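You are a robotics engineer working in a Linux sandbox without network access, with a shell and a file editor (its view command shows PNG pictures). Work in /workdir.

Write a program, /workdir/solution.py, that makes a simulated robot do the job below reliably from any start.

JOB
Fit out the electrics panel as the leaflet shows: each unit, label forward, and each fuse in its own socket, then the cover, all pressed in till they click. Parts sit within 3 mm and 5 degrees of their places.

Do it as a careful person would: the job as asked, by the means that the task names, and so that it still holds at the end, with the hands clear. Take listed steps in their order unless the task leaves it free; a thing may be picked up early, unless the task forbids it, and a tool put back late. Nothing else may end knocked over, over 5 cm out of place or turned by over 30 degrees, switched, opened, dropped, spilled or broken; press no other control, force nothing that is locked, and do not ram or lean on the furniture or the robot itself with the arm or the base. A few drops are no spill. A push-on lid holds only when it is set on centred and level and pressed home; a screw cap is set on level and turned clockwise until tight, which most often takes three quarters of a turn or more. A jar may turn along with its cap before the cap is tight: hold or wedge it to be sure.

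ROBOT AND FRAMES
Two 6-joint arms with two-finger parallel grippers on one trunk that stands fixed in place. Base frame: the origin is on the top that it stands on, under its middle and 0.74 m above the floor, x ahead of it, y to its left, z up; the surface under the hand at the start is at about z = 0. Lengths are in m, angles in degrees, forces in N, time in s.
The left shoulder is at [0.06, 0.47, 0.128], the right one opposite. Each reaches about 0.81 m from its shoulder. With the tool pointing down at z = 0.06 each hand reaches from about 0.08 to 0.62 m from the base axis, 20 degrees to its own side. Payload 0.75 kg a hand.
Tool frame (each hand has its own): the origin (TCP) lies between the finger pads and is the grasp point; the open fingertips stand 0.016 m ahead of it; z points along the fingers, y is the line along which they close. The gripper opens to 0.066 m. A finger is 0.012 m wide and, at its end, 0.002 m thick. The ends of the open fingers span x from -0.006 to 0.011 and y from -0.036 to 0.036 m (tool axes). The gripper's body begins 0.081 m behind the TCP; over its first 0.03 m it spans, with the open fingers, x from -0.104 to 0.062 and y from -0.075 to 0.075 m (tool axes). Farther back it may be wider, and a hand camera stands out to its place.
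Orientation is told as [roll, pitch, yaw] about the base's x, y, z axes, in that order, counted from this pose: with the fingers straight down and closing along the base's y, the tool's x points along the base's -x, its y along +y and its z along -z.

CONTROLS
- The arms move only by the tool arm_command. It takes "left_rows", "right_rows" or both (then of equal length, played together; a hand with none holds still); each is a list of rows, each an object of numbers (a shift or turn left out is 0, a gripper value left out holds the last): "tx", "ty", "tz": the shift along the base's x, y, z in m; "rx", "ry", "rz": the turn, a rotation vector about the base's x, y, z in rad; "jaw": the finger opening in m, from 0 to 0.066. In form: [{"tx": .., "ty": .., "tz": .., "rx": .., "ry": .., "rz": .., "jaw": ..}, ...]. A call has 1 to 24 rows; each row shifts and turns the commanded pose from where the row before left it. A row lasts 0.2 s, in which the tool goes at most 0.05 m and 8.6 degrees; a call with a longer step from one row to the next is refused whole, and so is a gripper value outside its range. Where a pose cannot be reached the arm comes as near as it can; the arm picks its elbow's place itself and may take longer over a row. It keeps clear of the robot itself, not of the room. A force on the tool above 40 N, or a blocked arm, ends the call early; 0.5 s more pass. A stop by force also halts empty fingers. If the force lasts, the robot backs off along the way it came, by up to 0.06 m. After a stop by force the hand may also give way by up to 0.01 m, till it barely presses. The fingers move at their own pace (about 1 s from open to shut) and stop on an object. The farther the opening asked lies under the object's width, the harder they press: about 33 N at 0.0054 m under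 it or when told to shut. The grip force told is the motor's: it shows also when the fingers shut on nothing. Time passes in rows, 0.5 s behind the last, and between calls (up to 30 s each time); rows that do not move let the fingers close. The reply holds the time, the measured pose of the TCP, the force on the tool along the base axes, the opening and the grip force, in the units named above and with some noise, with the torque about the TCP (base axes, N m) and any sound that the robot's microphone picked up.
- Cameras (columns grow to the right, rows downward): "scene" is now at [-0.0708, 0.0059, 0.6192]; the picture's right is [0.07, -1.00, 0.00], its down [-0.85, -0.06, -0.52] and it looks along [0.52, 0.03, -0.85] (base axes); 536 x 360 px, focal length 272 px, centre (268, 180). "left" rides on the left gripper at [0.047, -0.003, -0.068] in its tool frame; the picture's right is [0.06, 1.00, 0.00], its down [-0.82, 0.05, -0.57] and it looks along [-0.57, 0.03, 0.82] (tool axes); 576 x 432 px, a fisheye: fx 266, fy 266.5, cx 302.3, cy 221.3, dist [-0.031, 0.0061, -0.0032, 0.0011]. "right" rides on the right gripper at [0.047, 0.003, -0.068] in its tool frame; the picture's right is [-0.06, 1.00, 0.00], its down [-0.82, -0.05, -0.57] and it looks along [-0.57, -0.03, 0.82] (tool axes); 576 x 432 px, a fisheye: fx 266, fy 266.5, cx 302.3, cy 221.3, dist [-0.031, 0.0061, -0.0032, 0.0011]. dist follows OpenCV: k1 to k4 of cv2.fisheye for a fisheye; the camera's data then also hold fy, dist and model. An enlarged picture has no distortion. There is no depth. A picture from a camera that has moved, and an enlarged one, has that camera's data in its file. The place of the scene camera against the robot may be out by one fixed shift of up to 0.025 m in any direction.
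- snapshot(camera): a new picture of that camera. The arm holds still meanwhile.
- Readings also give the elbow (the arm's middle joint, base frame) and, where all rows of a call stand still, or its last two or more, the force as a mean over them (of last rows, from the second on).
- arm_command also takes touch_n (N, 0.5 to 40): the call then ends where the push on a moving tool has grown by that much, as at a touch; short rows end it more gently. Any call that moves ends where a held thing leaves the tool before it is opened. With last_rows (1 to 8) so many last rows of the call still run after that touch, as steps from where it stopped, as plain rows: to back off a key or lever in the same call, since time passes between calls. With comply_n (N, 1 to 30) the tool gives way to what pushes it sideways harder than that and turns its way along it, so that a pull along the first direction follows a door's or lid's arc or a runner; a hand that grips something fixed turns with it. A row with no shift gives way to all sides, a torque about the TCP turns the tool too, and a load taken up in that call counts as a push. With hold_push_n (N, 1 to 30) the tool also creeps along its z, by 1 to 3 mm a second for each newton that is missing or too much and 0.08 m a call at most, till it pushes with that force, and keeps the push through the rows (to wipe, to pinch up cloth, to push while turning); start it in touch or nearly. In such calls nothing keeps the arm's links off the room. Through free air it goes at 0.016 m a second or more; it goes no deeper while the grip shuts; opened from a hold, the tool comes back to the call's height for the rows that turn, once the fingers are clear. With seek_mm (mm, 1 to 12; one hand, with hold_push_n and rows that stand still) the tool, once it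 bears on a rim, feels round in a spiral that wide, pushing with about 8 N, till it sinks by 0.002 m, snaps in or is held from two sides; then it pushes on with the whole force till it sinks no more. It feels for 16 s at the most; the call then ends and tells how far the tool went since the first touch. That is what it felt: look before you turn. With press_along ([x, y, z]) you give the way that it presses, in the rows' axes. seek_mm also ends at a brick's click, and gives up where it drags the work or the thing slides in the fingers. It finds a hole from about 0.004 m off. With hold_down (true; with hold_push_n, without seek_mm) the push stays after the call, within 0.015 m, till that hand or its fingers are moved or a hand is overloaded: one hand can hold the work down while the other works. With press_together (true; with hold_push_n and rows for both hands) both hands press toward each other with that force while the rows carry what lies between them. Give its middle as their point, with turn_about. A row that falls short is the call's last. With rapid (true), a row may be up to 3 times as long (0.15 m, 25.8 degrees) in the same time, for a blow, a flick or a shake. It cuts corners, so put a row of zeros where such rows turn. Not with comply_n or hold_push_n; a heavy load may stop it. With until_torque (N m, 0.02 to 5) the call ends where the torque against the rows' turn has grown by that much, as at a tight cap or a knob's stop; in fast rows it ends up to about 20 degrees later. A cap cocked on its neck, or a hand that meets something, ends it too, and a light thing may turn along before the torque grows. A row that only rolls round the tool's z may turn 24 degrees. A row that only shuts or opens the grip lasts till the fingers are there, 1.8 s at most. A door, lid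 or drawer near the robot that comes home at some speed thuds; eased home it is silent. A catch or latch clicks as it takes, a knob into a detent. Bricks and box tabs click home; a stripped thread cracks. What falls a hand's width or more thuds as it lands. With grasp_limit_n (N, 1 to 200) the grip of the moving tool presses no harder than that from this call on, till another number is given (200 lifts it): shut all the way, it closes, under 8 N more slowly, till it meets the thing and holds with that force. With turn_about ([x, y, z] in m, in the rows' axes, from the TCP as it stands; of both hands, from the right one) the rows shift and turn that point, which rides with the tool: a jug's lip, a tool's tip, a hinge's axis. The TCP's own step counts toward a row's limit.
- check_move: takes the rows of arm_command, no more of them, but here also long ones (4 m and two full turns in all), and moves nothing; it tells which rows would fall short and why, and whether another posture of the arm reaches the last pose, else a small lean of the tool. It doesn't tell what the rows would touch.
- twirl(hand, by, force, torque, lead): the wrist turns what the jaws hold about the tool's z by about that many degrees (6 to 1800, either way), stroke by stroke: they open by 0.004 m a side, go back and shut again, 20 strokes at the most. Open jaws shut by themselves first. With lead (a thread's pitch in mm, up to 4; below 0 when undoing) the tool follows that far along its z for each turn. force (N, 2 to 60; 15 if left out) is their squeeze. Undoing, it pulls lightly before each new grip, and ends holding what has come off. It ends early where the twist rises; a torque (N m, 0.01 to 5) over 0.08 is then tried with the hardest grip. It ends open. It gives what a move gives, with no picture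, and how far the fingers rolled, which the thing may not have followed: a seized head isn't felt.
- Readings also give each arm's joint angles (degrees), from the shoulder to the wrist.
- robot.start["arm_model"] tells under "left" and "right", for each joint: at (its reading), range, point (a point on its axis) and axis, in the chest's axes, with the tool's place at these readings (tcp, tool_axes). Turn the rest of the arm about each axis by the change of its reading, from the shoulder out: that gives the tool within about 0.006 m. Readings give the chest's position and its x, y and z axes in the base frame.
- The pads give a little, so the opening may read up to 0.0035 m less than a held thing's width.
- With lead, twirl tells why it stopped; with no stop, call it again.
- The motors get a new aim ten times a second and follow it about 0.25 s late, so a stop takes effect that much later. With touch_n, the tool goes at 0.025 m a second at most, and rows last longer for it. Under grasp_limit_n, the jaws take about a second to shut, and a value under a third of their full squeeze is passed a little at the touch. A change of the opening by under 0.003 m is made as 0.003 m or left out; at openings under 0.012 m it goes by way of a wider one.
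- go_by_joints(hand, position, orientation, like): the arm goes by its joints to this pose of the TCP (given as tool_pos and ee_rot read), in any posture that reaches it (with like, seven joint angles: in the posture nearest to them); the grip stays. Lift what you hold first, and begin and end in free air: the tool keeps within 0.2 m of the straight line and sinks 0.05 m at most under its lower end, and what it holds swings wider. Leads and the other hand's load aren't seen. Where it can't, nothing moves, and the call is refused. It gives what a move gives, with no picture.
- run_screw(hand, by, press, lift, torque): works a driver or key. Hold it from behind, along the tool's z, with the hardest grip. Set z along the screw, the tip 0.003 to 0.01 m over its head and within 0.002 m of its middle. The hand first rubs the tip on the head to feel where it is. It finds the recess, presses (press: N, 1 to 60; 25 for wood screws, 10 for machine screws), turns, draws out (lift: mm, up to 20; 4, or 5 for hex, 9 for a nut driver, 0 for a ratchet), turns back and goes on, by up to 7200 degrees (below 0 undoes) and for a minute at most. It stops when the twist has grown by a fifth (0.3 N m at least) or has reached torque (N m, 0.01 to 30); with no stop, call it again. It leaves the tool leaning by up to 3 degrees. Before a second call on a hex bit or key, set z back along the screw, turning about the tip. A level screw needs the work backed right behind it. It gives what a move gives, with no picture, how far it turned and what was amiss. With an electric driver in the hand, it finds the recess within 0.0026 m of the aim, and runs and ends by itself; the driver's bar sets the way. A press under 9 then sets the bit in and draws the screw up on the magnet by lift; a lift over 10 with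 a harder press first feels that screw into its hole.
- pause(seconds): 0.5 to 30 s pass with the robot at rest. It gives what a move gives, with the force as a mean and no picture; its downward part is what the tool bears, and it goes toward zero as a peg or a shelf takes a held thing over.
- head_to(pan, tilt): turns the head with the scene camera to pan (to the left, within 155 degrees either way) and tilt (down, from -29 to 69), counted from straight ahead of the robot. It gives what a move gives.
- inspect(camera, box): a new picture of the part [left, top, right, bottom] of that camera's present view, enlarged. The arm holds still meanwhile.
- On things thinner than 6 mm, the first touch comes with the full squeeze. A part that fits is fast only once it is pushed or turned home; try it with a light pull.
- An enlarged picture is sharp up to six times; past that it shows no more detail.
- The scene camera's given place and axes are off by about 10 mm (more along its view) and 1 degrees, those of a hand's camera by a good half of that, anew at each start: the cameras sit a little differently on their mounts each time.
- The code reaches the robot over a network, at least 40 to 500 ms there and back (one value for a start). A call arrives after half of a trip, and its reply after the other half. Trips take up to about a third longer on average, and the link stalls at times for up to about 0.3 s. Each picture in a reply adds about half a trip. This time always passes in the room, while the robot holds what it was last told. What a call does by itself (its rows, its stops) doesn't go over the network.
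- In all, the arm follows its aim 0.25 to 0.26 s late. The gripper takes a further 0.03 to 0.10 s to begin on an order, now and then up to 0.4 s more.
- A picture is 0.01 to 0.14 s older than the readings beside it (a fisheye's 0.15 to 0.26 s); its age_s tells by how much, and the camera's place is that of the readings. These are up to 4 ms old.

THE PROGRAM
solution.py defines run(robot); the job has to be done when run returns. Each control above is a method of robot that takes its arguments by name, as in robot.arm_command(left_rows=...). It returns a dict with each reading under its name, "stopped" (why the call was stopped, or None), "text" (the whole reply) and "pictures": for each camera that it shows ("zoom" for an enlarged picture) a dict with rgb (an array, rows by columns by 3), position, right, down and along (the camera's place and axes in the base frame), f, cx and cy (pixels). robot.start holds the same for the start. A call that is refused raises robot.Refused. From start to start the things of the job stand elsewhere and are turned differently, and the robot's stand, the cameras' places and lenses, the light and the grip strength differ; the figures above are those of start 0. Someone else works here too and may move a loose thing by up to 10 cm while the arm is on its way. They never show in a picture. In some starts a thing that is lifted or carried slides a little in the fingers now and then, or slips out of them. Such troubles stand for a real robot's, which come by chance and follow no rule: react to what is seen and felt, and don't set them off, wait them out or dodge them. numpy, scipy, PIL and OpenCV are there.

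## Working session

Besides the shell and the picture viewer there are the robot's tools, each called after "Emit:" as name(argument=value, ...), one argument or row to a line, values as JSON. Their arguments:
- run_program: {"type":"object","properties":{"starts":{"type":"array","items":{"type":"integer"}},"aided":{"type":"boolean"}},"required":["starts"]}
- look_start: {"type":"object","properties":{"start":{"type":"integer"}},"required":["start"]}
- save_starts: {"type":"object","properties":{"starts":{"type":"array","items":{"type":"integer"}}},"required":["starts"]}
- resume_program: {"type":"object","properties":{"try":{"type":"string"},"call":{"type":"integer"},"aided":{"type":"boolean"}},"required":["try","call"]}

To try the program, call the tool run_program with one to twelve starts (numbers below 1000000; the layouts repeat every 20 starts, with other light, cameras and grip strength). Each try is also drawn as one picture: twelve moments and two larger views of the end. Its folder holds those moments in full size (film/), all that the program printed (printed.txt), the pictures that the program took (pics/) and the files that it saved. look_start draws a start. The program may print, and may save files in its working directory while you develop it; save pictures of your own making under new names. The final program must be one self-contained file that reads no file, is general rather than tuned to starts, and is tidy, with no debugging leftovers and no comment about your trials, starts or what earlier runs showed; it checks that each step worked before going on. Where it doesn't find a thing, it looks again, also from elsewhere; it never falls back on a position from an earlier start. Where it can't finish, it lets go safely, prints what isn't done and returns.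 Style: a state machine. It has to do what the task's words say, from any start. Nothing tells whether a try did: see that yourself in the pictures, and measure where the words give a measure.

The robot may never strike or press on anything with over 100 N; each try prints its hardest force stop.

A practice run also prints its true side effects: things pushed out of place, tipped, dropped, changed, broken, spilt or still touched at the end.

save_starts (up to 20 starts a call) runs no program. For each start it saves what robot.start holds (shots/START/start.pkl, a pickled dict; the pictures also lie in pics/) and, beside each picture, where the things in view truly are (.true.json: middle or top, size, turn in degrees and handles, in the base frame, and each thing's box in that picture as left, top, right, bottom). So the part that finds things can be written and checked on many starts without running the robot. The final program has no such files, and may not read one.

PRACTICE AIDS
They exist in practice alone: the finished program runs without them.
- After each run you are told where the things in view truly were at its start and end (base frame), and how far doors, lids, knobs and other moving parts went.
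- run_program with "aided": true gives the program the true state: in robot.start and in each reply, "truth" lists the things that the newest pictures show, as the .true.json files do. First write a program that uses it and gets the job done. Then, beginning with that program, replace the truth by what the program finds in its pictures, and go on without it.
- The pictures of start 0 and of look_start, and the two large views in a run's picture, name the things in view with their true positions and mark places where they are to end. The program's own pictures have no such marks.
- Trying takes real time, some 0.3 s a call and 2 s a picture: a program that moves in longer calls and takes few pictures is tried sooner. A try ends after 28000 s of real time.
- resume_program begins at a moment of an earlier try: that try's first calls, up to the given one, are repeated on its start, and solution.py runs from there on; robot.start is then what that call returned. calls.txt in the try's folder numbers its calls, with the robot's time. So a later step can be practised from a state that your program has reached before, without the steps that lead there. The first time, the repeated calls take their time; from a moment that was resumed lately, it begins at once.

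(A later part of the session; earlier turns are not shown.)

```bash
cd /workdir; free -m; dmesg 2>/dev/null | tail -5; wc -l src/*.py; ls runs | tail -12; cat tmp/cfg.py; cat dev/devsol.py; tail -5 runs/025_start3/log.txt; tail -5 runs/025_start11/log.txt
```

```text
               total        used        free      shared  buff/cache   available
Mem:            3984         349        3447          13         410        3634
Swap:              0           0           0
   105 src/a_head.py
   117 src/b_shape.py
    79 src/c_models.py
    68 src/c_parts.py
   229 src/d_vision.py
   260 src/d_vision2.py
    99 src/d_vision3.py
    75 src/e_kinematics.py
   296 src/f_robot.py
    52 src/g_paths.py
   186 src/h_holds.py
   511 src/i_job.py
  2077 total
020_start0
021_start0
022_start1
022_start4
023_start4
024_start4
025_start11
025_start15
025_start16
025_start17
025_start3
025_start6

import sys; sys.path.insert(0,'/workdir/dev')
import core
def run(robot):
    try:
        cfg={}; exec(open('/workdir/tmp/cfg.py').read(),vars(core),cfg)
        if cfg.get('resume'): job,state=core.load_job('/workdir/runs/'+cfg['resume'],robot)
        else: job,state=core.Job(robot),core.State.SET_UP
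        if 'edit' in cfg: state=cfg['edit'](job,state) or state
        job.run(state)
    except Exception:
        import traceback; core.note(traceback.format_exc()); print(traceback.format_exc()[-600:])
221 overview blue fuse (0.96 0.01 0.96 0.00)
221 overview yellow fuse (0.90 0.11 0.09 0.91)
221 overview fuse cover (1.18)
221 ===== PICK starter relay 442.50 real 555
221 plan starter relay 1.84 3 0.13 -0.30 [0.00 0.00] ((left [-0.97 0.00 0.26] [-0.00 -1.00 0.00] [0.00 0.00 26]) (right [0.00 -0.00 -1.00] [1.00 0.00 0.00] [0.00 0.00 26]))
 51    truth  fuse cover est-true [-0.54 -0.75 5.04] tilt 90.5/90 yaw 108.6/76 true-seat [-160 110 -40]
 51 ===== PICK ignition unit 82.40 real 228
 51 plan ignition unit 1.80 3 -0.30 0.06 [0.00 0.00] ((left [-1.00 0.00 -0.00] [0.00 1.00 0.00] [0.00 0.00 34]) (right [0.00 0.26 -0.97] [-1.00 0.00 0.00] [0.00 0.00 34]))
 53 look left 1.42 0.72 [-0.10 0.83 -1.22 -0.06 1.73 -0.48]
 53    truth  ignition unit est-true [0.01 -0.94 -0.22] tilt 88.9/90 yaw 169.7/100 true-seat [87 31 -43]
```

```bash
cd /workdir; cat src/i_job.py
```

```text
# ---------------------------------------------------------------- the job

State = enum.Enum("State", "SET_UP CHOOSE FIND SEARCH PICK INSPECT HAND_OVER INSERT CHECK PRESS PUT_DOWN RECOVER FINISH DONE")
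SURE, LIKELY = 1.05, 0.65
ATTEMPTS, ATTEMPTS_IN_HAND = 8, 4
FINGERTIP = np.array([3.5, 0, 16]) * MM


class Job:
    """The state machine. Each state is a method of the same name that returns the next state."""

    def __init__(self, robot):
        self.rig, self.room = Rig(robot), []
        self.todo, self.fitted, self.put_off, self.part = list(PARTS), [], [], None
        self.places, self.refuted = {}, []
        self.holds, self.failed = [], []
        self.attempts, self.attempts_in_hand, self.presses = 0, 0, 0
        self.calibrated, self.key_known, self.in_socket = False, False, False

    def run(self, state=State.SET_UP):
        while state is not State.DONE:
            note_state(self, state)
            try:
                state = getattr(self, state.name.lower())()
            except (Trouble, self.rig.robot.Refused) as trouble:
                print(f"{state.name.lower()}: {trouble}")
                note("TROUBLE", trouble)
                self.attempts += 1
                self.attempts_in_hand += 1
                state = State.RECOVER if self.attempts < 2 * ATTEMPTS else State.DONE
        missing = [part.name for part in PARTS if part not in self.fitted]
        print("Not done: " + ", ".join(missing) if missing else "All parts are in.")

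    # ---- what is where

    @property
    def holder(self):
        return next((arm for arm in self.rig.arms if arm.part), None)

    def things(self, without=None):
        """The room and the parts in it."""
        return self.room + [(part.shape, T) for part, T in self.places.items() if part is not without]

    def known(self, view, without):
        """All that may show in a view, but for one part."""
        arms = [arm.bodies()[:1] if arm is view.arm else arm.bodies() for arm in self.rig.arms]
        things = self.room + [(part.shape, T) for part, T in self.places.items() if part is not without and not part.clear]
        return things + arms[0] + arms[1]

    # ---- moving

    def travel(self, arm, q, jaw=None):
        other = self.rig.other(arm)
        for margin in (0.018, 0.008):
            route = find_route(arm, q, self.things() + other.bodies() + other.cargo(), margin)
            if route:
                return arm.follow(route, 0.7 if arm.part else 1.0, jaw)
        raise Trouble(f"no way for the {arm.side} arm")

    def park(self, *arms):
        for arm in arms:
            if np.abs(arm.q - arm.rest).max() > 5 * DEG:
                self.travel(arm, arm.rest)

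    def point_camera(self, arm, target, yaw, lean, distance):
        """Brings a hand's camera to a distance from a target. The figures are those for the left hand."""
        side = -arm.chain.sign
        T = hand_pose((0, 0, 0), yaw * side, np.multiply(lean, (side, 1)))
        T[:3, 3] = np.multiply(target, (1, side, 1)) - apply(T @ arm.told_mount, distance * unit((0, -0.28, 1)))
        self.travel(arm, np.clip(arm.posture(T), JOINT_LOW, JOINT_HIGH), OPEN)

    def show(self, arm, costs):
        """Holds the part up in free air, at the best of the poses that these costs rate. True if there is one."""
        hold = self.holds[0]._replace(grip=inv(arm.held))
        T = pose_in_air(self.part, [hold], self.things() + self.rig.other(arm).bodies(), costs)
        if T is not None:
            self.travel(arm, arm.posture(T @ hold.grip))
        return T is not None

    def withdraw(self, arm, opening):
        """Lets go and draws the fingers back."""
        arm.set_jaw(min(opening, OPEN))
        arm.part = None
        arm.follow(arm.line(arm.tool() @ shift(z=-STANDOFF), 0.012), 0.6)
        arm.engaged = False

    def lift(self, arm):
        arm.follow(arm.line(shift(z=0.045) @ arm.tool(), 0.012), 0.5)
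        arm.engaged = False

    # ---- looking

    def calibrate_arm(self, arm):
        looks = (((0, 0.03, 0.04), 0, (0, 0), 0.22), ((0, 0.02, 0.04), -80, (-15, 0), 0.17), ((-0.01, 0, 0.04), 60, (-20, -10), 0.17),
                 ((0, 0, 0.04), -20, (-25, 20), 0.2), ((-0.02, 0.2, 0.02), -100, (0, 0), 0.22))
        sightings = 0
        for look in looks:
            self.point_camera(arm, *look)
            if look is looks[0]:
                self.rig.measure_mount(arm)
            sightings += self.rig.sight(arm.enlarge(WIDE_BOX), arm.bodies()[:1])
        self.park(arm)
        if sightings < 3:
            raise Trouble(f"the {arm.side} camera doesn't find the panel")

    def zoom_on(self, part, point, guesses, cast, arm=None):
        """The best fit of a part in an enlarged picture of a point, from the scene camera or from an arm's."""
        view = arm.look_at(point, 2.4 * part.radius) if arm else self.rig.scene_view([point])
        view.cast, known = cast, self.known(view, part)
        fit = search_part(part, view, point, known, guesses)[0]
        if np.linalg.norm(apply(fit.T, part.middle) - point) > 0.4 * part.radius:
            fit = search_part(part, view, apply(fit.T, part.middle), known, [fit.T])[0]
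        fit.merit -= 0.25 * self.doubts(part, apply(fit.T, part.middle))
        note("zoom", part.name, fit.merit, apply(fit.T, part.middle) / MM)
        note_truth(part, fit.T)
        note_view("zoom", facing(view, apply(fit.T, part.middle), part.radius / 70), [(part.shape, fit.T)], known, part.clear)
        return fit

    def doubts(self, part, point):
        """How often a part was not at a place where it seemed to be."""
        return sum(other is part and np.linalg.norm(point - wrong) < part.radius for other, wrong in self.refuted)

    def try_hints(self, part, views, count, arm=None):
        """Fits of a part at the places in some views where it may lie."""
        spots = [p for p in hints(part, views, self.known(views[0], part)) if -0.32 < p[0] < 0.26 and abs(p[1]) < 0.46]
        fits = []
        for point in sorted(spots[:count], key=lambda p: self.doubts(part, p)):
            fits.append(self.zoom_on(part, point, [], views[0].cast, arm))
            if fits[-1].merit > SURE:
                break
        return fits

    def adopt(self, part, fits):
        """Takes the best of some fits as a part's place, if it is likely."""
        best = max(fits, key=lambda fit: fit.merit, default=None)
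        if best and best.merit > LIKELY:
            self.places[part] = best.T @ part.flip if part.clear and best.T[2, 2] < -0.5 else best.T

    def survey(self, parts):
        """Finds loose parts with the scene camera: first where they were last seen, then wherever one may lie."""
        overview = self.rig.scene_view(area(-0.24, 0.22, -0.38, 0.38))
        balance(overview, self.known(overview, None)[2:])
        tiles = []
        for part in parts:
            last, known = self.places.pop(part, None), self.known(overview, part)
            glances = [(search_part(part, overview, apply(T, part.middle), known, [T], count=0)[0], T)
                       for T in [last] * (last is not None) + part.stands]
            note("overview", part.name, [f.merit for f, _ in glances])
            if last is not None and part is not self.part and glances[0][0].merit > 0.75 and alike(part, glances[0][0].T, last, 0.006, 20):
                self.places[part] = last
                continue
            fits = [self.zoom_on(part, apply(T, part.middle), [T], overview.cast) for _, T in sorted(glances, key=lambda g: -g[0].merit)[:1]]
            if not fits or fits[0].merit < SURE - 0.15:
                tiles = tiles or [self.rig.scene_view(area(x, x + 0.26, y, y + 0.44)) for x in (-0.28, -0.04) for y in (-0.42, -0.02)]
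                for tile in tiles:
                    tile.cast = overview.cast
                fits += self.try_hints(part, tiles, 8 if part is self.part else 4)
            self.adopt(part, fits)

    def look_for(self, arm, expected, resting, count=12):
        """The pose of the part near an expected one as an arm's camera sees it, or None."""
        part, point = self.part, apply(expected, self.part.middle)
        view = arm.look_at(point, 1.9 * part.radius)
        known = self.known(view, part)
        balance(view, known[2:])
        fit = search_part(part, view, point, known, [expected], resting, count)[0]
        T = nearest_twin(part, fit.T, expected)
        note("look", arm.side, fit.merit, fit.score, tw(inv(expected) @ T))
        note_truth(part, T)
        note_view("look", view, [(part.shape, T)], known, part.clear)
        return T if fit.merit > LIKELY - 0.1 else None

    def measure_hold(self, arm, thorough=False):
        """Finds anew how the part sits between the fingers."""
        part = self.part
        if not gripping(arm.opening, self.holds[0].width):
            raise Trouble(f"the {part.name} has left the fingers")
        T = arm.tool() @ arm.held
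        view = arm.look_at(apply(T, part.middle), 1.3 * part.radius)
        fit = fit_held(part, view, self.known(view, part), thorough)
        T = nearest_twin(part, fit.T, T)
        if part.round:
            turned, margin = read_lettering(part, T, view)
            if margin > 0.2:
                T, self.key_known = turned, True
        note("hold", arm.side, fit.score, fit.merit, fit.count, arm.opening / MM, tw(inv(arm.tool()) @ T @ inv(arm.held)))
        note_truth(part, T)
        note_view("hold", view, [(part.shape, T), arm.bodies()[0]], (), part.clear)
        arm.held = inv(arm.tool()) @ T

    def read_key(self, arm):
        """Shows a unit's plug to the scene camera to see which way its key and label point."""
        part, eye = self.part, self.rig.scene_pose[:3, 3]
        towards = np.einsum("nji,nj->ni", air()[:, :3, :3], unit(eye - air()[:, :3, 3]))
        costs = np.where(towards[:, 2] < -0.5, 6 * (1 + towards[:, 2]), np.inf)
        hand = Shape(fingers(arm.opening).solids + PALM.solids)
        for corner in itertools.product((-0.012, 0.012), (-0.012, 0.012), [0.002]):
            costs[np.isfinite(hand.cast(apply(arm.held, corner), towards @ arm.held[:3, :3].T)[0])] += 4
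        for _ in range(4):
            if not self.show(arm, costs):
                break
            self.measure_hold(arm)
            T = arm.tool() @ arm.held
            view = self.rig.scene_view([apply(T, part.middle)])
            known = self.known(view, part)
            fits = [fit for fit in search_part(part, view, apply(T, part.middle), known, [T], False) if alike(part, fit.T, T, 0.015, 20)]
            if fits:
                seen, margin = find_key(part, fits[0].T, view, known)
                note("show", fits[0].merit, margin, tw(inv(T) @ seen))
                note_truth(part, seen)
                note_view("show", facing(view, apply(T, part.middle), part.radius / 100), [(part.shape, seen)], known)
                if margin > 0.12:
                    arm.held = inv(arm.tool()) @ nearest_twin(part, T, seen)
                    self.key_known = True
                    return
            costs[towards @ unit(apply(inv(T), eye)) > np.cos(25 * DEG)] = np.inf
        raise Trouble(f"the key of the {part.name} doesn't show")

    def sight_seat(self, arm):
        """Where the part's seat lies by an arm's own readings, from a picture of the panel."""
        view = arm.enlarge(WIDE_BOX)
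        others = [(part.shape, T) for part, T in self.places.items() if not part.clear] + arm.bodies()[:1] + arm.cargo()
        fit = place_camera([view], others, weights(3, 1), (14, 8, 4, 2))
        if fit.score < 0.45:
            fit = max(fit, locate(view, others), key=lambda f: f.score)
        note("seat", fit.score, fit.count, tw(inv(self.part.seat) @ view.T @ inv(fit.T) @ self.part.seat))
        if fit.score < 0.35:
            raise Trouble("the panel doesn't show")
        return view.T @ inv(fit.T) @ self.part.seat

    # ---- handling

    def plan(self):
        """Chooses the holds for the part, from where it lies or is held."""
        part, arm = self.part, self.holder
        options = []
        for twin in part.twins[:1] if part.keyed else part.twins:
            place = arm.tool() @ arm.held @ twin if arm else self.places[part] @ twin
            present = arm and Hold(arm, inv(arm.held @ twin), self.holds[0].width)
            cost, holds = plan_holds(self.rig, part, place, present, self.things(part), self.failed)
            options.append((cost + gap(place, part.seat)[1] / 120, holds, twin))
        _, holds, twin = min(options, key=lambda option: option[0])
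        if not holds:
            raise Trouble(f"no way to hold the {part.name}")
        self.holds = holds
        if arm:
            arm.held = arm.held @ twin
        else:
            self.places[part] = self.places[part] @ twin

    def grasp(self, hold, T, resting):
        """From the standoff, brings a hand onto the part at T and shuts it. Gives the part's pose in the hand."""
        arm, grip, width = hold
        self.failed.append(hold)
        arm.engaged = True
        arm.follow(arm.line(T @ grip @ shift(z=-0.032)), jaw=max(wide_enough(width), 0.04))
        seen = self.look_for(arm, T, resting, 0)
        if seen is None or not alike(self.part, seen, T, 0.008, 12):
            raise Trouble(f"the {self.part.name} isn't where it was")
        if gap(arm.tool(), seen @ grip)[1] > 1.5:
            arm.follow(arm.line(seen @ grip @ shift(z=-0.026)))
        arm.set_jaw(wide_enough(width))
        if arm.creep(CONTACT, apply(seen @ grip, CONTACT)) > 0.004:
            raise Trouble(f"something is in the way of the {arm.side} hand")
        arm.relax()
        arm.set_jaw(0)
        note("grasp", arm.side, arm.opening / MM, width / MM, tw(inv(seen @ grip) @ arm.tool()))
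        if not gripping(arm.opening, width):
            raise Trouble(f"the fingers missed the {self.part.name}")
        self.failed.pop()
        held = inv(arm.tool()) @ seen
        return shift(y=-apply(held, apply(grip, CONTACT))[1]) @ held

    def align(self, arm):
        """Brings the part to just over its socket. Gives its seat by the arm's readings, or None if the part has slid."""
        part, planned = self.part, arm.held
        self.travel(arm, arm.posture(part.seat @ shift(z=part.travel + HOVER) @ inv(arm.held)))
        for height in (0.01, 0.018, 0.01, None):
            self.measure_hold(arm)
            if not alike(part, arm.held, planned, 0.005, 6):
                return None
            seat = self.sight_seat(arm)
            note("align", tw(inv(seat) @ arm.tool() @ arm.held))
            distance, turned = gap(arm.tool() @ arm.held, seat @ shift(z=part.travel))
            if height is None or (distance < 0.023 and turned < 1.3):
                return seat
            arm.follow(arm.line(seat @ shift(z=part.travel + height) @ inv(arm.held)), 0.6)

    # ---- states

    def set_up(self):
        rig = self.rig
        for arm in rig.arms:
            arm.follow([arm.rest])
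        if not any(rig.find_station(tilt) for tilt in (50, 56, 44)):
            raise Trouble("the panel isn't in sight")
        self.room = FIXTURES + [(LEAFLET, find_leaflet(rig.scene))] + [(shape, rig.base) for shape in TRUNK]
        note("leaflet", tw(self.room[-4][1]))
        for arm in rig.arms:
            self.calibrate_arm(arm)
        self.room[-len(TRUNK):] = [(shape, rig.base) for shape in TRUNK]
        self.calibrated = True
        return State.CHOOSE

    def choose(self):
        if self.part and self.part not in self.fitted + self.put_off:
            self.put_off.append(self.part)
            self.todo.insert(max(len(self.todo) - 1, 0), self.part)
        if not self.todo or (self.todo[0].clear and any(part.stands and part not in self.fitted for part in PARTS)):
            return State.FINISH
        self.part, self.attempts, self.failed, self.in_socket = self.todo.pop(0), 0, [], False
        return State.FIND

    def find(self):
        self.park(*self.rig.arms)
        self.survey([self.part] + self.todo)
        return State.PICK if self.part in self.places else State.SEARCH

    def search(self):
        """Looks over the whole station with the hands' cameras."""
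        fits = []
        for arm in self.rig.arms:
            for target, yaw in (((-0.08, 0.1, 0), -60), ((0.09, 0.1, 0), -60), ((0.06, 0.3, 0), -30), ((-0.1, 0.3, 0), -60)):
                if all(fit.merit < SURE for fit in fits):
                    self.point_camera(arm, target, yaw, (0, 0), 0.27)
                    view = arm.enlarge(WIDE_BOX)
                    balance(view, self.known(view, self.part)[2:])
                    fits += self.try_hints(self.part, [view], 3, arm)
            self.park(arm)
        self.adopt(self.part, fits)
        if self.part not in self.places:
            self.attempts += ATTEMPTS // 3
            raise Trouble(f"the {self.part.name} isn't in sight")
        return State.PICK

    def pick(self):
        part = self.part
        for _ in range(3):
            self.plan()
            arm, grip, _ = self.holds[0]
            expected = self.places[part]
            self.park(self.rig.other(arm))
            self.travel(arm, arm.posture(expected @ grip @ shift(z=-STANDOFF - 0.015)), OPEN)
            seen = self.look_for(arm, expected, True)
            if seen is None:
                self.refuted.append((part, apply(self.places.pop(part), part.middle)))
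                raise Trouble(f"the {part.name} isn't where it seemed to be")
            self.places[part] = seen
            if alike(part, seen, expected, 0.008, 8):
                break
        arm.held = self.grasp(self.holds[0], seen, True)
        arm.part, self.key_known, self.attempts_in_hand, self.refuted = part, not part.keyed, 0, []
        del self.places[part]
        self.lift(arm)
        return State.INSPECT

    def inspect(self):
        arm = self.holder
        self.park(self.rig.other(arm))
        if self.attempts_in_hand:
            self.show(arm, 3 * (1 - air()[:, 2, 2]))
        self.measure_hold(arm, self.attempts_in_hand > 0)
        if not self.key_known:
            self.read_key(arm)
        self.plan()
        return State.INSERT if len(self.holds) == 1 else State.HAND_OVER

    def hand_over(self):
        part, (giver, grip, width), hold = self.part, *self.holds[:2]
        taker = hold.arm
        self.park(taker)
        meeting = pose_in_air(part, self.holds[:2], self.things())
        if meeting is None:
            raise Trouble("the hands can't meet")
        self.travel(giver, giver.posture(meeting @ grip))
        self.measure_hold(giver)
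        if not alike(part, giver.held, inv(grip), 0.003, 5):
            return State.INSPECT
        expected = giver.tool() @ giver.held
        self.travel(taker, taker.posture(expected @ hold.grip @ shift(z=-STANDOFF - 0.015)), OPEN)
        seen = self.look_for(taker, expected, False)
        if seen is None or not alike(part, seen, expected, 0.02, 15):
            self.failed.append(hold)
            raise Trouble(f"the {taker.side} camera doesn't find the {part.name}")
        taker.held = self.grasp(hold, seen, False)
        taker.part, taker.engaged, giver.part, giver.engaged = part, False, None, True
        self.holds = self.holds[1:]
        self.withdraw(giver, width + 0.02)
        self.park(giver)
        return State.INSPECT

    def insert(self):
        part, arm, width = self.part, self.holder, self.holds[0].width
        self.park(self.rig.other(arm))
        seat = self.align(arm)
        if seat is None:
            raise Trouble(f"the {part.name} has slid in the fingers")
        self.rig.clicked, self.presses, arm.engaged = False, 0, True
        foot = arm.held[:3, 3]

        def height():
            return apply(arm.tool(), foot)[2] - seat[2, 3]

        arm.creep(foot, apply(seat, EZ * (part.travel + 0.002)))
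        if part.stands or arm.creep(foot, apply(seat, EZ * (part.travel - 0.004))) > 0.002:
            arm.seek()
        if not self.rig.clicked and height() < part.travel - 0.001:
            arm.push(foot)
        note("   in?", self.rig.clicked, tw(inv(seat) @ arm.tool() @ arm.held))
        note_scene(self.rig, part.seat[:3, 3])
        note_truth(part, arm.tool() @ arm.held)
        if not self.rig.clicked and height() > 0.6 * part.travel:
            raise Trouble(f"the {part.name} missed its socket")
        self.in_socket, self.places[part] = True, part.seat
        openings = [width + extra for extra in (0.02, 0.015, 0.011)
                    if clearance((fingers(width + extra), part.seat @ inv(arm.held)), self.things(part), 0.003) >= 0.003]
        self.withdraw(arm, max(openings + [just_free(width)]))
        return State.CHECK

    def check(self):
        part = self.part
        self.park(*self.rig.arms)
        view = self.rig.scene_view(np.add(area(-0.06, 0.06, -0.11, 0.11), 0.04 * EZ))
        view.T = place_camera([view], self.known(view, None)[len(FIXTURES):], weights(3, 0.3), (8, 4, 2)).T
        fits = {}
        for other in self.fitted + [part]:
            known = self.known(view, other)
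            fits[other] = max((fit_pose([view], other.shape, other.seat @ shift(z=z), known, (other.seat, weights((0.5, 0.5, 8), 2)), (6, 3, 2), 3.0, other.clear)
                               for z in np.arange(0, other.travel + 0.002, 0.003)), key=lambda fit: fit.score)
            note("check", other.name, fits[other].score, fits[other].count, tw(inv(other.seat) @ fits[other].T))
            note_truth(other, fits[other].T)
        note_view("check", view, [(other.shape, fit.T) for other, fit in fits.items()], FIXTURES)
        fit = fits[part]
        distance, turned = gap(fit.T, part.seat)
        if (self.rig.clicked or self.presses) and fit.score > 0.2 and distance < 0.0025 and turned < 5:
            self.fitted.append(part)
            return State.CHOOSE
        if self.presses < 2 and turned < 10:
            return State.PRESS
        self.in_socket = False
        raise Trouble(f"the {part.name} doesn't sit right")

    def press(self):
        """Pushes a part that stands in its socket home with the shut fingertips."""
        part, arm = self.part, self.rig.arms[int(self.part.seat[1, 3] < 0)]
        self.presses += 1
        top = EZ * part.shape.high[2]
        poses = np.array([hand_pose(apply(part.seat, top), yaw, (lean, 0)) @ shift(*-FINGERTIP)
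                          for yaw in range(0, 360, 15) for lean in (0, 15 * arm.chain.sign)])
        costs = reach_costs(arm, [poses, shift(z=HOVER) @ poses], 15) + lean_costs(poses, 25, 50) + np.abs(arm.posture(poses) - arm.q).mean(1)
        T = poses[np.argmin([cost + crowding(arm, T, 0, self.things(part)) for T, cost in zip(poses, costs)])]
        self.travel(arm, arm.posture(shift(z=part.travel + 0.015) @ T), OPEN)
        goal = apply(self.sight_seat(arm), top)
        arm.set_jaw(0)
        self.rig.clicked, arm.engaged = False, True
        arm.creep(FINGERTIP, goal + EZ * 0.004)
        arm.push(FINGERTIP)
        note("   pressed to", (apply(arm.tool(), FINGERTIP) - goal) / MM)
        self.withdraw(arm, 0)
        return State.CHECK

    def put_down(self):
        """Lays the held part on a free spot of the board."""
        part, arm = self.part, self.holder
        obstacles, grip = self.things() + self.rig.other(arm).bodies(), inv(arm.held)
        sides = [turn(EX, 90 * k) for k in range(4)] + [turn(EY, 90), turn(EY, -90)]
        poses = np.array([shift(x, y, (BOARD_TOP + 1.5) * MM - apply(side, part.shape.corners - part.middle)[:, 2].min())
                          @ turn(EZ, yaw) @ side @ shift(*-part.middle) for side in sides for yaw in range(0, 360, 30)
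                          for x in np.arange(-0.09, 0.1, 0.03) for y in np.arange(-0.25, 0.26, 0.025) if abs(y) > 0.14])
        costs = reach_costs(arm, [poses @ grip, poses @ grip @ shift(z=-STANDOFF)], 15) + lean_costs(poses @ grip, 40, 85)
        for T in poses[np.argsort(costs)[:np.isfinite(costs).sum()]]:
            if clearance((part.shape, T), obstacles[2:], 0.015) >= 0.015 and np.isfinite(crowding(arm, T @ grip, OPEN, obstacles)):
                self.travel(arm, arm.posture(shift(z=0.04) @ T @ grip))
                arm.engaged = True
                arm.creep(apply(arm.held, part.middle), apply(T, part.middle), 0.002)
                arm.relax()
                self.places[part] = T
                break
        else:
            self.park(self.rig.other(arm))
            self.travel(arm, arm.posture(hand_pose((-0.05, -0.22 * arm.chain.sign, 0.09))))
        self.withdraw(arm, wide_enough(self.holds[0].width))
        return State.RECOVER

    def recover(self):
        """Gets the hands clear, and takes up the work at the step that suits how things stand."""
        if self.holder and (self.holder.engaged and self.rig.clicked and gap(self.holder.cargo()[0][1], self.part.seat)[0] < 0.008):
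            self.in_socket, self.places[self.part] = True, self.part.seat
        for arm in sorted(self.rig.arms, key=lambda arm: bool(arm.part)):
            if arm.part and (self.in_socket or not gripping(arm.opening, self.holds[0].width)):
                arm.part = None
            if arm.engaged:
                arm.relax()
                self.lift(arm) if arm.part else self.withdraw(arm, max(arm.opening + 0.01, 0.013))
        if not self.calibrated:
            return State.SET_UP if self.attempts < 3 else State.DONE
        if self.holder:
            return State.INSPECT if self.attempts < ATTEMPTS and self.attempts_in_hand < ATTEMPTS_IN_HAND else State.PUT_DOWN
        if self.attempts >= ATTEMPTS or self.part in self.fitted:
            return State.CHOOSE
        return State.CHECK if self.in_socket else State.FIND

    def finish(self):
        self.park(*self.rig.arms)
        return State.DONE


def run(robot):
    Job(robot).run()
```

```bash
cd /workdir; cat src/a_head.py src/b_shape.py src/c_models.py src/c_parts.py
```

```text
"""Fits out the electrics panel: four units, three fuses and the fuse cover.

Cameras and parts are located by fitting solid models to the edges in enlarged pictures. The world
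frame is that of the panel: origin on the table under its middle, x away from its labelled front.
"""
import collections
import copy
import enum
import functools
import itertools
import re

import cv2
import numpy as np
from scipy.optimize import least_squares
from scipy.sparse import csr_matrix
from scipy.spatial import ConvexHull
from scipy.spatial.distance import cdist
from scipy.spatial.transform import Rotation

MM = 0.001
DEG = np.pi / 180
EX, EY, EZ = np.eye(3)


# ---------------------------------------------------------------- rigid motions

def unit(v):
    v = np.asarray(v, float)
    return v / np.maximum(np.linalg.norm(v, axis=-1, keepdims=True), 1e-12)


def rot(vector):
    return cv2.Rodrigues(np.asarray(vector, float).reshape(3, 1))[0]


def rotvec(matrix):
    return Rotation.from_matrix(matrix[:3, :3]).as_rotvec()


def pose(rotation=None, place=(0, 0, 0)):
    T = np.eye(4)
    if rotation is not None:
        T[:3, :3] = rotation
    T[:3, 3] = place
    return T


def shift(x=0.0, y=0.0, z=0.0):
    return pose(None, (x, y, z))


def turn(axis, degrees):
    return pose(rot(np.asarray(axis) * degrees * DEG))


def inv(T):
    return pose(T[:3, :3].T, -T[:3, :3].T @ T[:3, 3])


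def apply(T, points):
    return np.asarray(points) @ T[:3, :3].T + T[:3, 3]


def twist(x):
    """The motion of a shift x[:3] and a turn x[3:]."""
    return pose(rot(x[3:]), x[:3])


def untwist(T):
    return np.r_[T[:3, 3], rotvec(T)]


def gap(A, B):
    """Distance (m) and angle (degrees) between two poses."""
    return np.linalg.norm(A[:3, 3] - B[:3, 3]), np.linalg.norm(rotvec(inv(A) @ B)) / DEG


def angle(a, b):
    return np.arccos(np.clip(unit(a) @ unit(b), -1, 1)) / DEG


def area(x0, x1, y0, y1):
    return [(x, y, z) for x in (x0, x1) for y in (y0, y1) for z in (0, 0.03)]


def on_table(eye, point):
    """Where the line of sight through a point meets the table."""
    return eye + (point - eye) * eye[2] / (eye[2] - point[2])


def weights(shift_mm, turn_deg):
    """Information matrix of a pose known to these tolerances (one number or one for each axis)."""
    sigma = np.r_[np.broadcast_to(shift_mm, 3) * MM, np.broadcast_to(turn_deg, 3) * DEG]
    return np.diag(sigma ** -2.0)


def adjoint(T):
    """Takes a small motion told in frame T to the same motion told in T's parent frame."""
    R, p = T[:3, :3], T[:3, 3]
    A = np.zeros((6, 6))
    A[:3, :3] = A[3:, 3:] = R
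    A[:3, 3:] = np.cross(p, R.T).T
    return A


# ---------------------------------------------------------------- solid models

class Solid:
    """A convex piece of a model: the hull of its corners (mm), in one colour."""

    def __init__(self, corners, colour, trust=1.0):
        self.corners = np.asarray(corners, float) * MM
        self.colour, self.trust = np.asarray(colour, float), trust
        hull = ConvexHull(self.corners)
        _, first, face = np.unique(np.round(hull.equations, 6) + 0.0, axis=0, return_index=True, return_inverse=True)
        self.planes = hull.equations[first]
        face = face.ravel()
        self.edges = []
        for i, around in enumerate(hull.neighbors):
            for k, j in enumerate(around):
                if i < j and face[i] != face[j]:
                    a, b = self.corners[np.delete(hull.simplices[i], k)]
                    self.edges.append(np.r_[a, b, self.planes[face[i], :3], self.planes[face[j], :3], trust])


def prism(outline, z0, z1, colour, trust=1.0):
    return Solid([(x, y, z) for x, y in outline for z in (z0, z1)], colour, trust)


def box(x0, x1, y0, y1, z0, z1, colour, trust=1.0):
    return prism(itertools.product((x0, x1), (y0, y1)), z0, z1, colour, trust)


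def rounded(x, y, half_x, half_y, radius, steps=4):
    """Outline of a rectangle with round corners, or of a circle."""
    points = []
    for quarter, (sx, sy) in enumerate(((1, 1), (-1, 1), (-1, -1), (1, -1))):
        for a in (quarter + np.linspace(0, 1, steps + 1)) * np.pi / 2:
            points.append((x + sx * (half_x - radius) + radius * np.cos(a),
                           y + sy * (half_y - radius) + radius * np.sin(a)))
    return np.unique(np.round(points, 9), axis=0)


class Shape:
    """A rigid body made of solids. Edges of solids with no trust only hide others."""

    def __init__(self, solids):
        self.solids = solids
        self.planes = np.vstack([s.planes for s in solids]).astype(np.float32)
        counts = [len(s.planes) for s in solids]
        self.first = np.cumsum([0] + counts[:-1])
        self.owner = np.repeat(np.arange(len(solids)), counts)
        self.colours = np.array([s.colour for s in solids])
        self.corners = np.vstack([s.corners for s in solids])
        self.low, self.high = self.corners.min(0), self.corners.max(0)
        self.edges = np.array([e for s in solids for e in s.edges if s.trust > 0]).reshape(-1, 13)

    def dots(self):
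        """Points along all edges, for telling how near another body is."""
        edges = np.array([e for s in self.solids for e in s.edges])
        dots = [np.linspace(e[:3], e[3:6], int(min(np.linalg.norm(e[3:6] - e[:3]) / 0.004, 30)) + 2) for e in edges]
        dots = np.vstack(dots)
        return dots[np.unique(np.round(dots / 0.001), axis=0, return_index=True)[1]]

    def cast(self, origin, rays):
        """For rays from one origin: the distance to the first hit (inf if none) and the plane hit."""
        depth, plane = np.full(len(rays), np.inf), np.zeros(len(rays), int)
        with np.errstate(divide="ignore", invalid="ignore"):
            a, b = (self.low - 1e-5 - origin) / rays, (self.high + 1e-5 - origin) / rays
            near = np.flatnonzero(np.minimum(a, b).max(1) <= np.maximum(a, b).min(1))
            if len(near) == 0:
                return depth, plane
            height = self.planes[:, :3] @ origin.astype(np.float32) + self.planes[:, 3]
            slope = self.planes[:, :3] @ rays[near].T.astype(np.float32)
            t = -height[:, None] / slope
        entering = np.where(slope < 0, t, -np.inf)
        enter = np.maximum.reduceat(entering, self.first)
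        leave = np.minimum.reduceat(np.where(slope > 0, t, np.inf), self.first)
        enter = np.where((enter <= leave) & (enter > 0), enter, np.inf)
        solid, column = enter.argmin(0), np.arange(len(near))
        depth[near] = enter[solid, column]
        plane[near] = np.where(self.owner[:, None] == solid, entering, -np.inf).argmax(0)
        return depth, plane

    def distance(self, points):
        """About how far each point lies outside the body; negative inside."""
        return np.maximum.reduceat(self.planes[:, :3] @ points.T.astype(np.float32) + self.planes[:, 3:], self.first).min(0)


def clearance(body, others, enough):
    """The gap between a (shape, pose) pair and the nearest of the others, but no more than enough."""
    gap_left = enough
    for other in others:
        M = inv(other[1]) @ body[1]
        a, b = body[0], other[0]
        centre, half = apply(M, (a.low + a.high) / 2), np.abs(M[:3, :3]) @ (a.high - a.low) / 2
        if (np.abs(centre - (b.low + b.high) / 2) > half + (b.high - b.low) / 2 + gap_left).any():
            continue
        for dots, shape in ((apply(M, a.dots), b), (apply(inv(M), b.dots), a)):
            reach = max(gap_left, 0)
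            dots = dots[((dots > shape.low - reach) & (dots < shape.high + reach)).all(1)]
            if len(dots):
                gap_left = min(gap_left, float(shape.distance(dots).min()))
    return gap_left


def trace(bodies, origin, rays):
    """Casts rays at (shape, pose) pairs. Gives the distance, body, colour and normal of each first hit."""
    depth, which = np.full(len(rays), np.inf), np.full(len(rays), -1)
    colour, normal = np.zeros((len(rays), 3)), np.zeros((len(rays), 3))
    for k, (shape, T) in enumerate(bodies):
        R = T[:3, :3]
        d, plane = shape.cast((origin - T[:3, 3]) @ R, rays @ R)
        hit = d < depth
        plane = plane[hit]
        depth[hit], which[hit] = d[hit], k
        colour[hit] = shape.colours[shape.owner[plane]]
        normal[hit] = shape.planes[plane, :3] @ R.T
    return depth, which, colour, normal



# ---------------------------------------------------------------- the things in the room (mm)

WOOD, BROWN, GREY, SLATE, NAVY = (185, 150, 105), (115, 75, 45), (130, 130, 132), (85, 85, 90), (65, 88, 120)
IVORY, BLACK, RUBBER, PAPER = (225, 220, 208), (45, 45, 47), (38, 38, 40), (215, 210, 205)
RED, BLUE, YELLOW, ORANGE = (210, 60, 55), (60, 110, 210), (230, 200, 50), (225, 120, 50)
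BOARD_TOP, DECK_TOP, SOCKET_TOP = 14, 40, 53
HERE = np.eye(4)


def collar(x, y, half_x, half_y, wall, z0, z1, colour, chamfer=0.0, slot=0.0):
    """Four walls round a hole, the front one with a slot for a key."""
    profile = [(0, z0), (0, z1), (wall, z0), (wall - chamfer, z1), (wall, z1 - chamfer)]
    sides = [((1, 1), (1, -1)), ((1, 1), (-1, 1)), ((1, -1), (-1, -1))] + ([] if slot else [((-1, 1), (-1, -1))])
    walls = [[(x + i * (half_x - d), y + j * (half_y - d), z) for d, z in profile for i, j in side] for side in sides]
    if slot:
        walls += [[(x - half_x + d, y + j * v, z) for d, z in profile for v in (slot, half_y - d)] for j in (1, -1)]
    return [Solid(corners, colour) for corners in walls]


def slab(x, y, half_x, half_y, z0, z1, colour, trust=1.0):
    return box(x - half_x, x + half_x, y - half_y, y + half_y, z0, z1, colour, trust)


def make_panel():
    solids = [prism(rounded(0, 0, 70, 112, 8), BOARD_TOP, 23.8, NAVY), prism(rounded(0, 0, 61, 104, 5), 23, DECK_TOP, SLATE, 0),
              box(60, 71, -35, 98, 22, 38, BLACK, 0), slab(-22, -36, 16.5, 42.5, DECK_TOP, 44.7, BLACK, 0.5),
              prism(rounded(-22, -36, 14, 40, 2, 2), DECK_TOP, 51.9, BLACK, 0.5)]
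    for x, y, half_x, half_y in ((30, 62, 10.5, 18.5), (30, -14, 11.5, 14.5), (30, -74, 12.5, 12.5), (-26, 68, 9, 11.5)):
        solids += collar(x, y, half_x, half_y, 3.2, DECK_TOP, SOCKET_TOP, IVORY, 1.2, 2.4)
    for y, colour in ((-10, RED), (-36, BLUE), (-62, YELLOW)):
        solids += [slab(-22, y, 10.4, 3.7, 51, 51.95, IVORY), slab(-48, y, 5.5, 9, DECK_TOP - 1, DECK_TOP + 0.1, colour)]
    return Shape(solids)


TABLE = (Shape([box(-600, 500, -750, 750, -40, 0, GREY, 0)]), HERE)
BOARD = (Shape([slab(0, 0, 139.6, 299.7, 0, BOARD_TOP - 0.4, WOOD)]), HERE)
PANEL = (make_panel(), HERE)
NESTS = [(Shape(collar(*nest, 5.2, BOARD_TOP - 0.4, 26.7, BROWN)), HERE)
         for nest in ((60, 180, 16.1, 16.8), (-15, 245, 15.1, 17.1), (60, -205, 20.8, 15.1), (-25, -255, 13.8, 13.6))]
HOLDERS = [(Shape(collar(x, y, 12.8, 6.1, 5.2, BOARD_TOP - 0.4, 25.9, BROWN)), HERE) for x, y in ((-80, -160), (-15, 165), (-80, -205))]
STANDS = [shift(*(holder.low + holder.high)[:2] / 2, 0.0195) for holder, _ in HOLDERS]
FIXTURES = [TABLE, BOARD, PANEL] + NESTS + HOLDERS
STATION = Shape([solid for shape, _ in FIXTURES for solid in shape.solids])
LEAFLET = Shape([Solid([(x + d, y, z) for x, z in ((0, 0), (135, 265)) for y in (-210, 210) for d in (0, 3)], PAPER)])
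MAST = Solid([(x, y, z) for x, z in ((-100, 0), (22, 0), (22, 130), (-10, 340), (-100, 340)) for y in (-22, 22)], BLACK, 0)
TRUNK = [Shape([MAST, prism(rounded(0, 0, 50, 50, 50, 3), 0, 20, BLACK, 0)])] + [
    Shape([prism(rounded(60, y, 112, 112, 66, 1), 0, 20, BLACK, 0), prism(rounded(60, y, 72, 72, 72, 3), 0, 110, BLACK, 0)])
    for y in (-470, 470)]


def finger_solids(opening):
    solids = []
    for side in (1, -1):
        tip = [(x, y, 16) for x in (-1.5, 8.5) for y in (-0.1, 1.5)] + [(x, y, -35) for x in (-20.6, 18.2) for y in (5.1, 24.6)]
        root = [(x, y, z) for x0, x1, z in ((-22, 19, -32), (-29, 31, -48), (-26, 28, -62), (-25, 20, -81))
                for x in (x0, x1) for y in (4.6 if z > -40 else 1.5, 25)]
        for corners, trust in ((tip, 1), (root, 0)):
            solids.append(Solid([(x, side * (y + opening / 2), z) for x, y, z in corners], RUBBER, trust))
    return solids


@functools.lru_cache(maxsize=None)
def fingers_at(tenths):
    return Shape(finger_solids(tenths / 10))


def fingers(opening):
    """The two fingers in the tool frame at an opening in m."""
    return fingers_at(int(round(opening / MM * 10)))


PALM = Shape([box(-26, 26, -75, 75, -112, -81, RUBBER, 0), box(-35, 30, -38, 38, -150, -100, RUBBER, 0),
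              box(20, 66, -16, 16, -95, -58, RUBBER, 0), box(-114, -58, -27, 27, -142, -92, RUBBER, 0),
              box(-75, -20, -18, 18, -148, -112, RUBBER, 0)])
# The upper arm, the two halves of the forearm and the wrist, each in the frame of the joint that it follows.
LINKS = {1: Shape([box(-25, 25, -32, 32, 130, 320, RUBBER, 0)]), 2: Shape([box(-25, 25, -32, 32, -25, 200, RUBBER, 0)]),
         3: Shape([box(-24, 24, -42, 42, 0, 118, RUBBER, 0)]), 4: Shape([box(-35, 35, -32, 32, -18, 65, RUBBER, 0)])}


ALLOY, CLEAR, STEEL, COBALT = (140, 140, 145), (140, 142, 144), (170, 170, 170), (65, 105, 190)


def bevelled(half_x, half_y, z0, z1, bevel, colour):
    return Solid([(i * (half_x - a), j * (half_y - b), z) for i in (1, -1) for j in (1, -1)
                  for a, b, c in bevel * (1 - np.eye(3)) for z in (z0 + c, z1 - c)], colour)


def plug(half_x, half_y):
    """A plug with its key rib in front."""
    corners = [(i * (half_x - d), j * (half_y - d), z) for i in (1, -1) for j in (1, -1) for d, z in ((1, -0.2), (0, 0.8), (0, 12.5))]
    return [Solid(corners, IVORY), box(-half_x - 2.3, -half_x + 1, -1.5, 1.5, 1, 12.5, IVORY)]


def label(depth, half_y, z0, z1):
    return box(-depth - 0.15, -depth + 0.5, -half_y, half_y, z0, z1, PAPER)


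class Part:
    """A thing to be fitted. Its frame lies in the middle of its underside, with z up and the label toward -x.

    half_size and heights give the body that the fingers may take (mm); folds is the number of turns about z
    in which that body looks the same.
    """

    def __init__(self, name, colour, solids, seat, half_size, heights, folds=2, keyed=False, travel=12):
        self.name, self.colour, self.shape, self.keyed = name, colour, Shape(solids), keyed
        self.seat, self.travel = shift(*np.array(seat) * MM), travel * MM
        self.half_size, self.heights = np.array(half_size) * MM, np.array(heights) * MM
        self.twins = [turn(EZ, 360 * k / folds) for k in range(folds)]
        self.middle = (self.shape.low + self.shape.high) / 2
        self.radius = np.linalg.norm(self.shape.corners - self.middle, axis=1).max()
        self.clear, self.round = colour == CLEAR, folds > 4
        self.stands = [] if keyed or self.clear else STANDS
        self.flip = shift(*self.middle) @ turn(EY, 180) @ shift(*-self.middle)


def make_parts():
    fins = [slab(0, y, 12, 1.08, 12, 52, ALLOY, 1 if abs(y) > 20 else 0.4) for y in range(-21, 22, 6)]
    can = Solid([(x, y, z) for r, z in ((15, 12), (15, 42), (13, 44)) for x, y in rounded(0, 0, r, r, r, 7)], ORANGE)
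    parts = [
        Part("ignition unit", COBALT, [bevelled(12, 28, 12, 56, 1.0, COBALT), label(12, 22, 28, 44)] + plug(7.1, 15.1),
             (30, 62, 41), (12, 28), (12, 56), keyed=True),
        Part("voltage regulator", ALLOY, fins + [slab(0, 0, 8, 21, 12, 52, ALLOY), label(12, 10, 30, 40)] + plug(8.1, 11.1),
             (30, -14, 41), (12, 22), (12, 52), keyed=True),
        Part("starter relay", BLACK, [bevelled(14, 14, 12, 40, 1.0, BLACK), label(14, 11.1, 22, 34.2)] + plug(9.1, 9.1),
             (30, -74, 41), (14, 14), (12, 40), 4, keyed=True),
        Part("flasher relay", ORANGE, [can] + plug(5.6, 8.1), (-26, 68, 41), (15, 15), (12, 44), 12, keyed=True)]
    for name, colour, y in (("red", RED, -10), ("blue", BLUE, -36), ("yellow", YELLOW, -62)):
        body = Solid([(x, y, z) for x, z in rounded(0, 13, 9.5, 6.5, 0.9, 3) for y in (-2.5, 2.5)], colour)
        solids = [body, slab(0, 0, 7, 0.4, 0, 7, STEEL, 0.5)]
        parts.append(Part(name + " fuse", colour, solids, (-22, y, 45.5), (9.5, 2.5), (6.5, 19.5), travel=6.5))
        # Seen edge on, only the short edges tell where along its length a fuse is.
        edges = parts[-1].shape.edges
        edges[np.abs(edges[:, 1] - edges[:, 4]) > 0.004, 12] = 3
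    cover = Part("fuse cover", CLEAR, [slab(0, 0, 16.5, 42.5, 0, 24, CLEAR)], (-22, -36, 45), (16.5, 42.5), (0, 24), travel=7)
    return parts + [cover]


PARTS = make_parts()
# The strokes of the word FLASH on the round unit's top, in mm to the right and upward.
STROKES = (((-8.8, -1.5), (-8.8, 1.75), (-6.5, 1.75)), ((-8.8, 0.1), (-6.6, 0.1)), ((-5.3, 1.9), (-5.3, -1.4), (-3, -1.4)),
           ((-2, -1.5), (-0.55, 1.8), (0.9, -1.5)), ((-1.5, -0.4), (0.4, -0.4)),
           ((4.3, 1.2), (3.2, 1.8), (2.1, 1.1), (3.2, 0.2), (4.4, -0.6), (3.2, -1.4), (2, -0.8)),
           ((5.9, 1.9), (5.9, -1.5)), ((8.7, 1.9), (8.7, -1.5)), ((5.9, 0.2), (8.7, 0.2)))
LETTERING = np.vstack([np.linspace(a, b, 6) for stroke in STROKES for a, b in itertools.pairwise(stroke)])[:, ::-1] * (1, -1)
```

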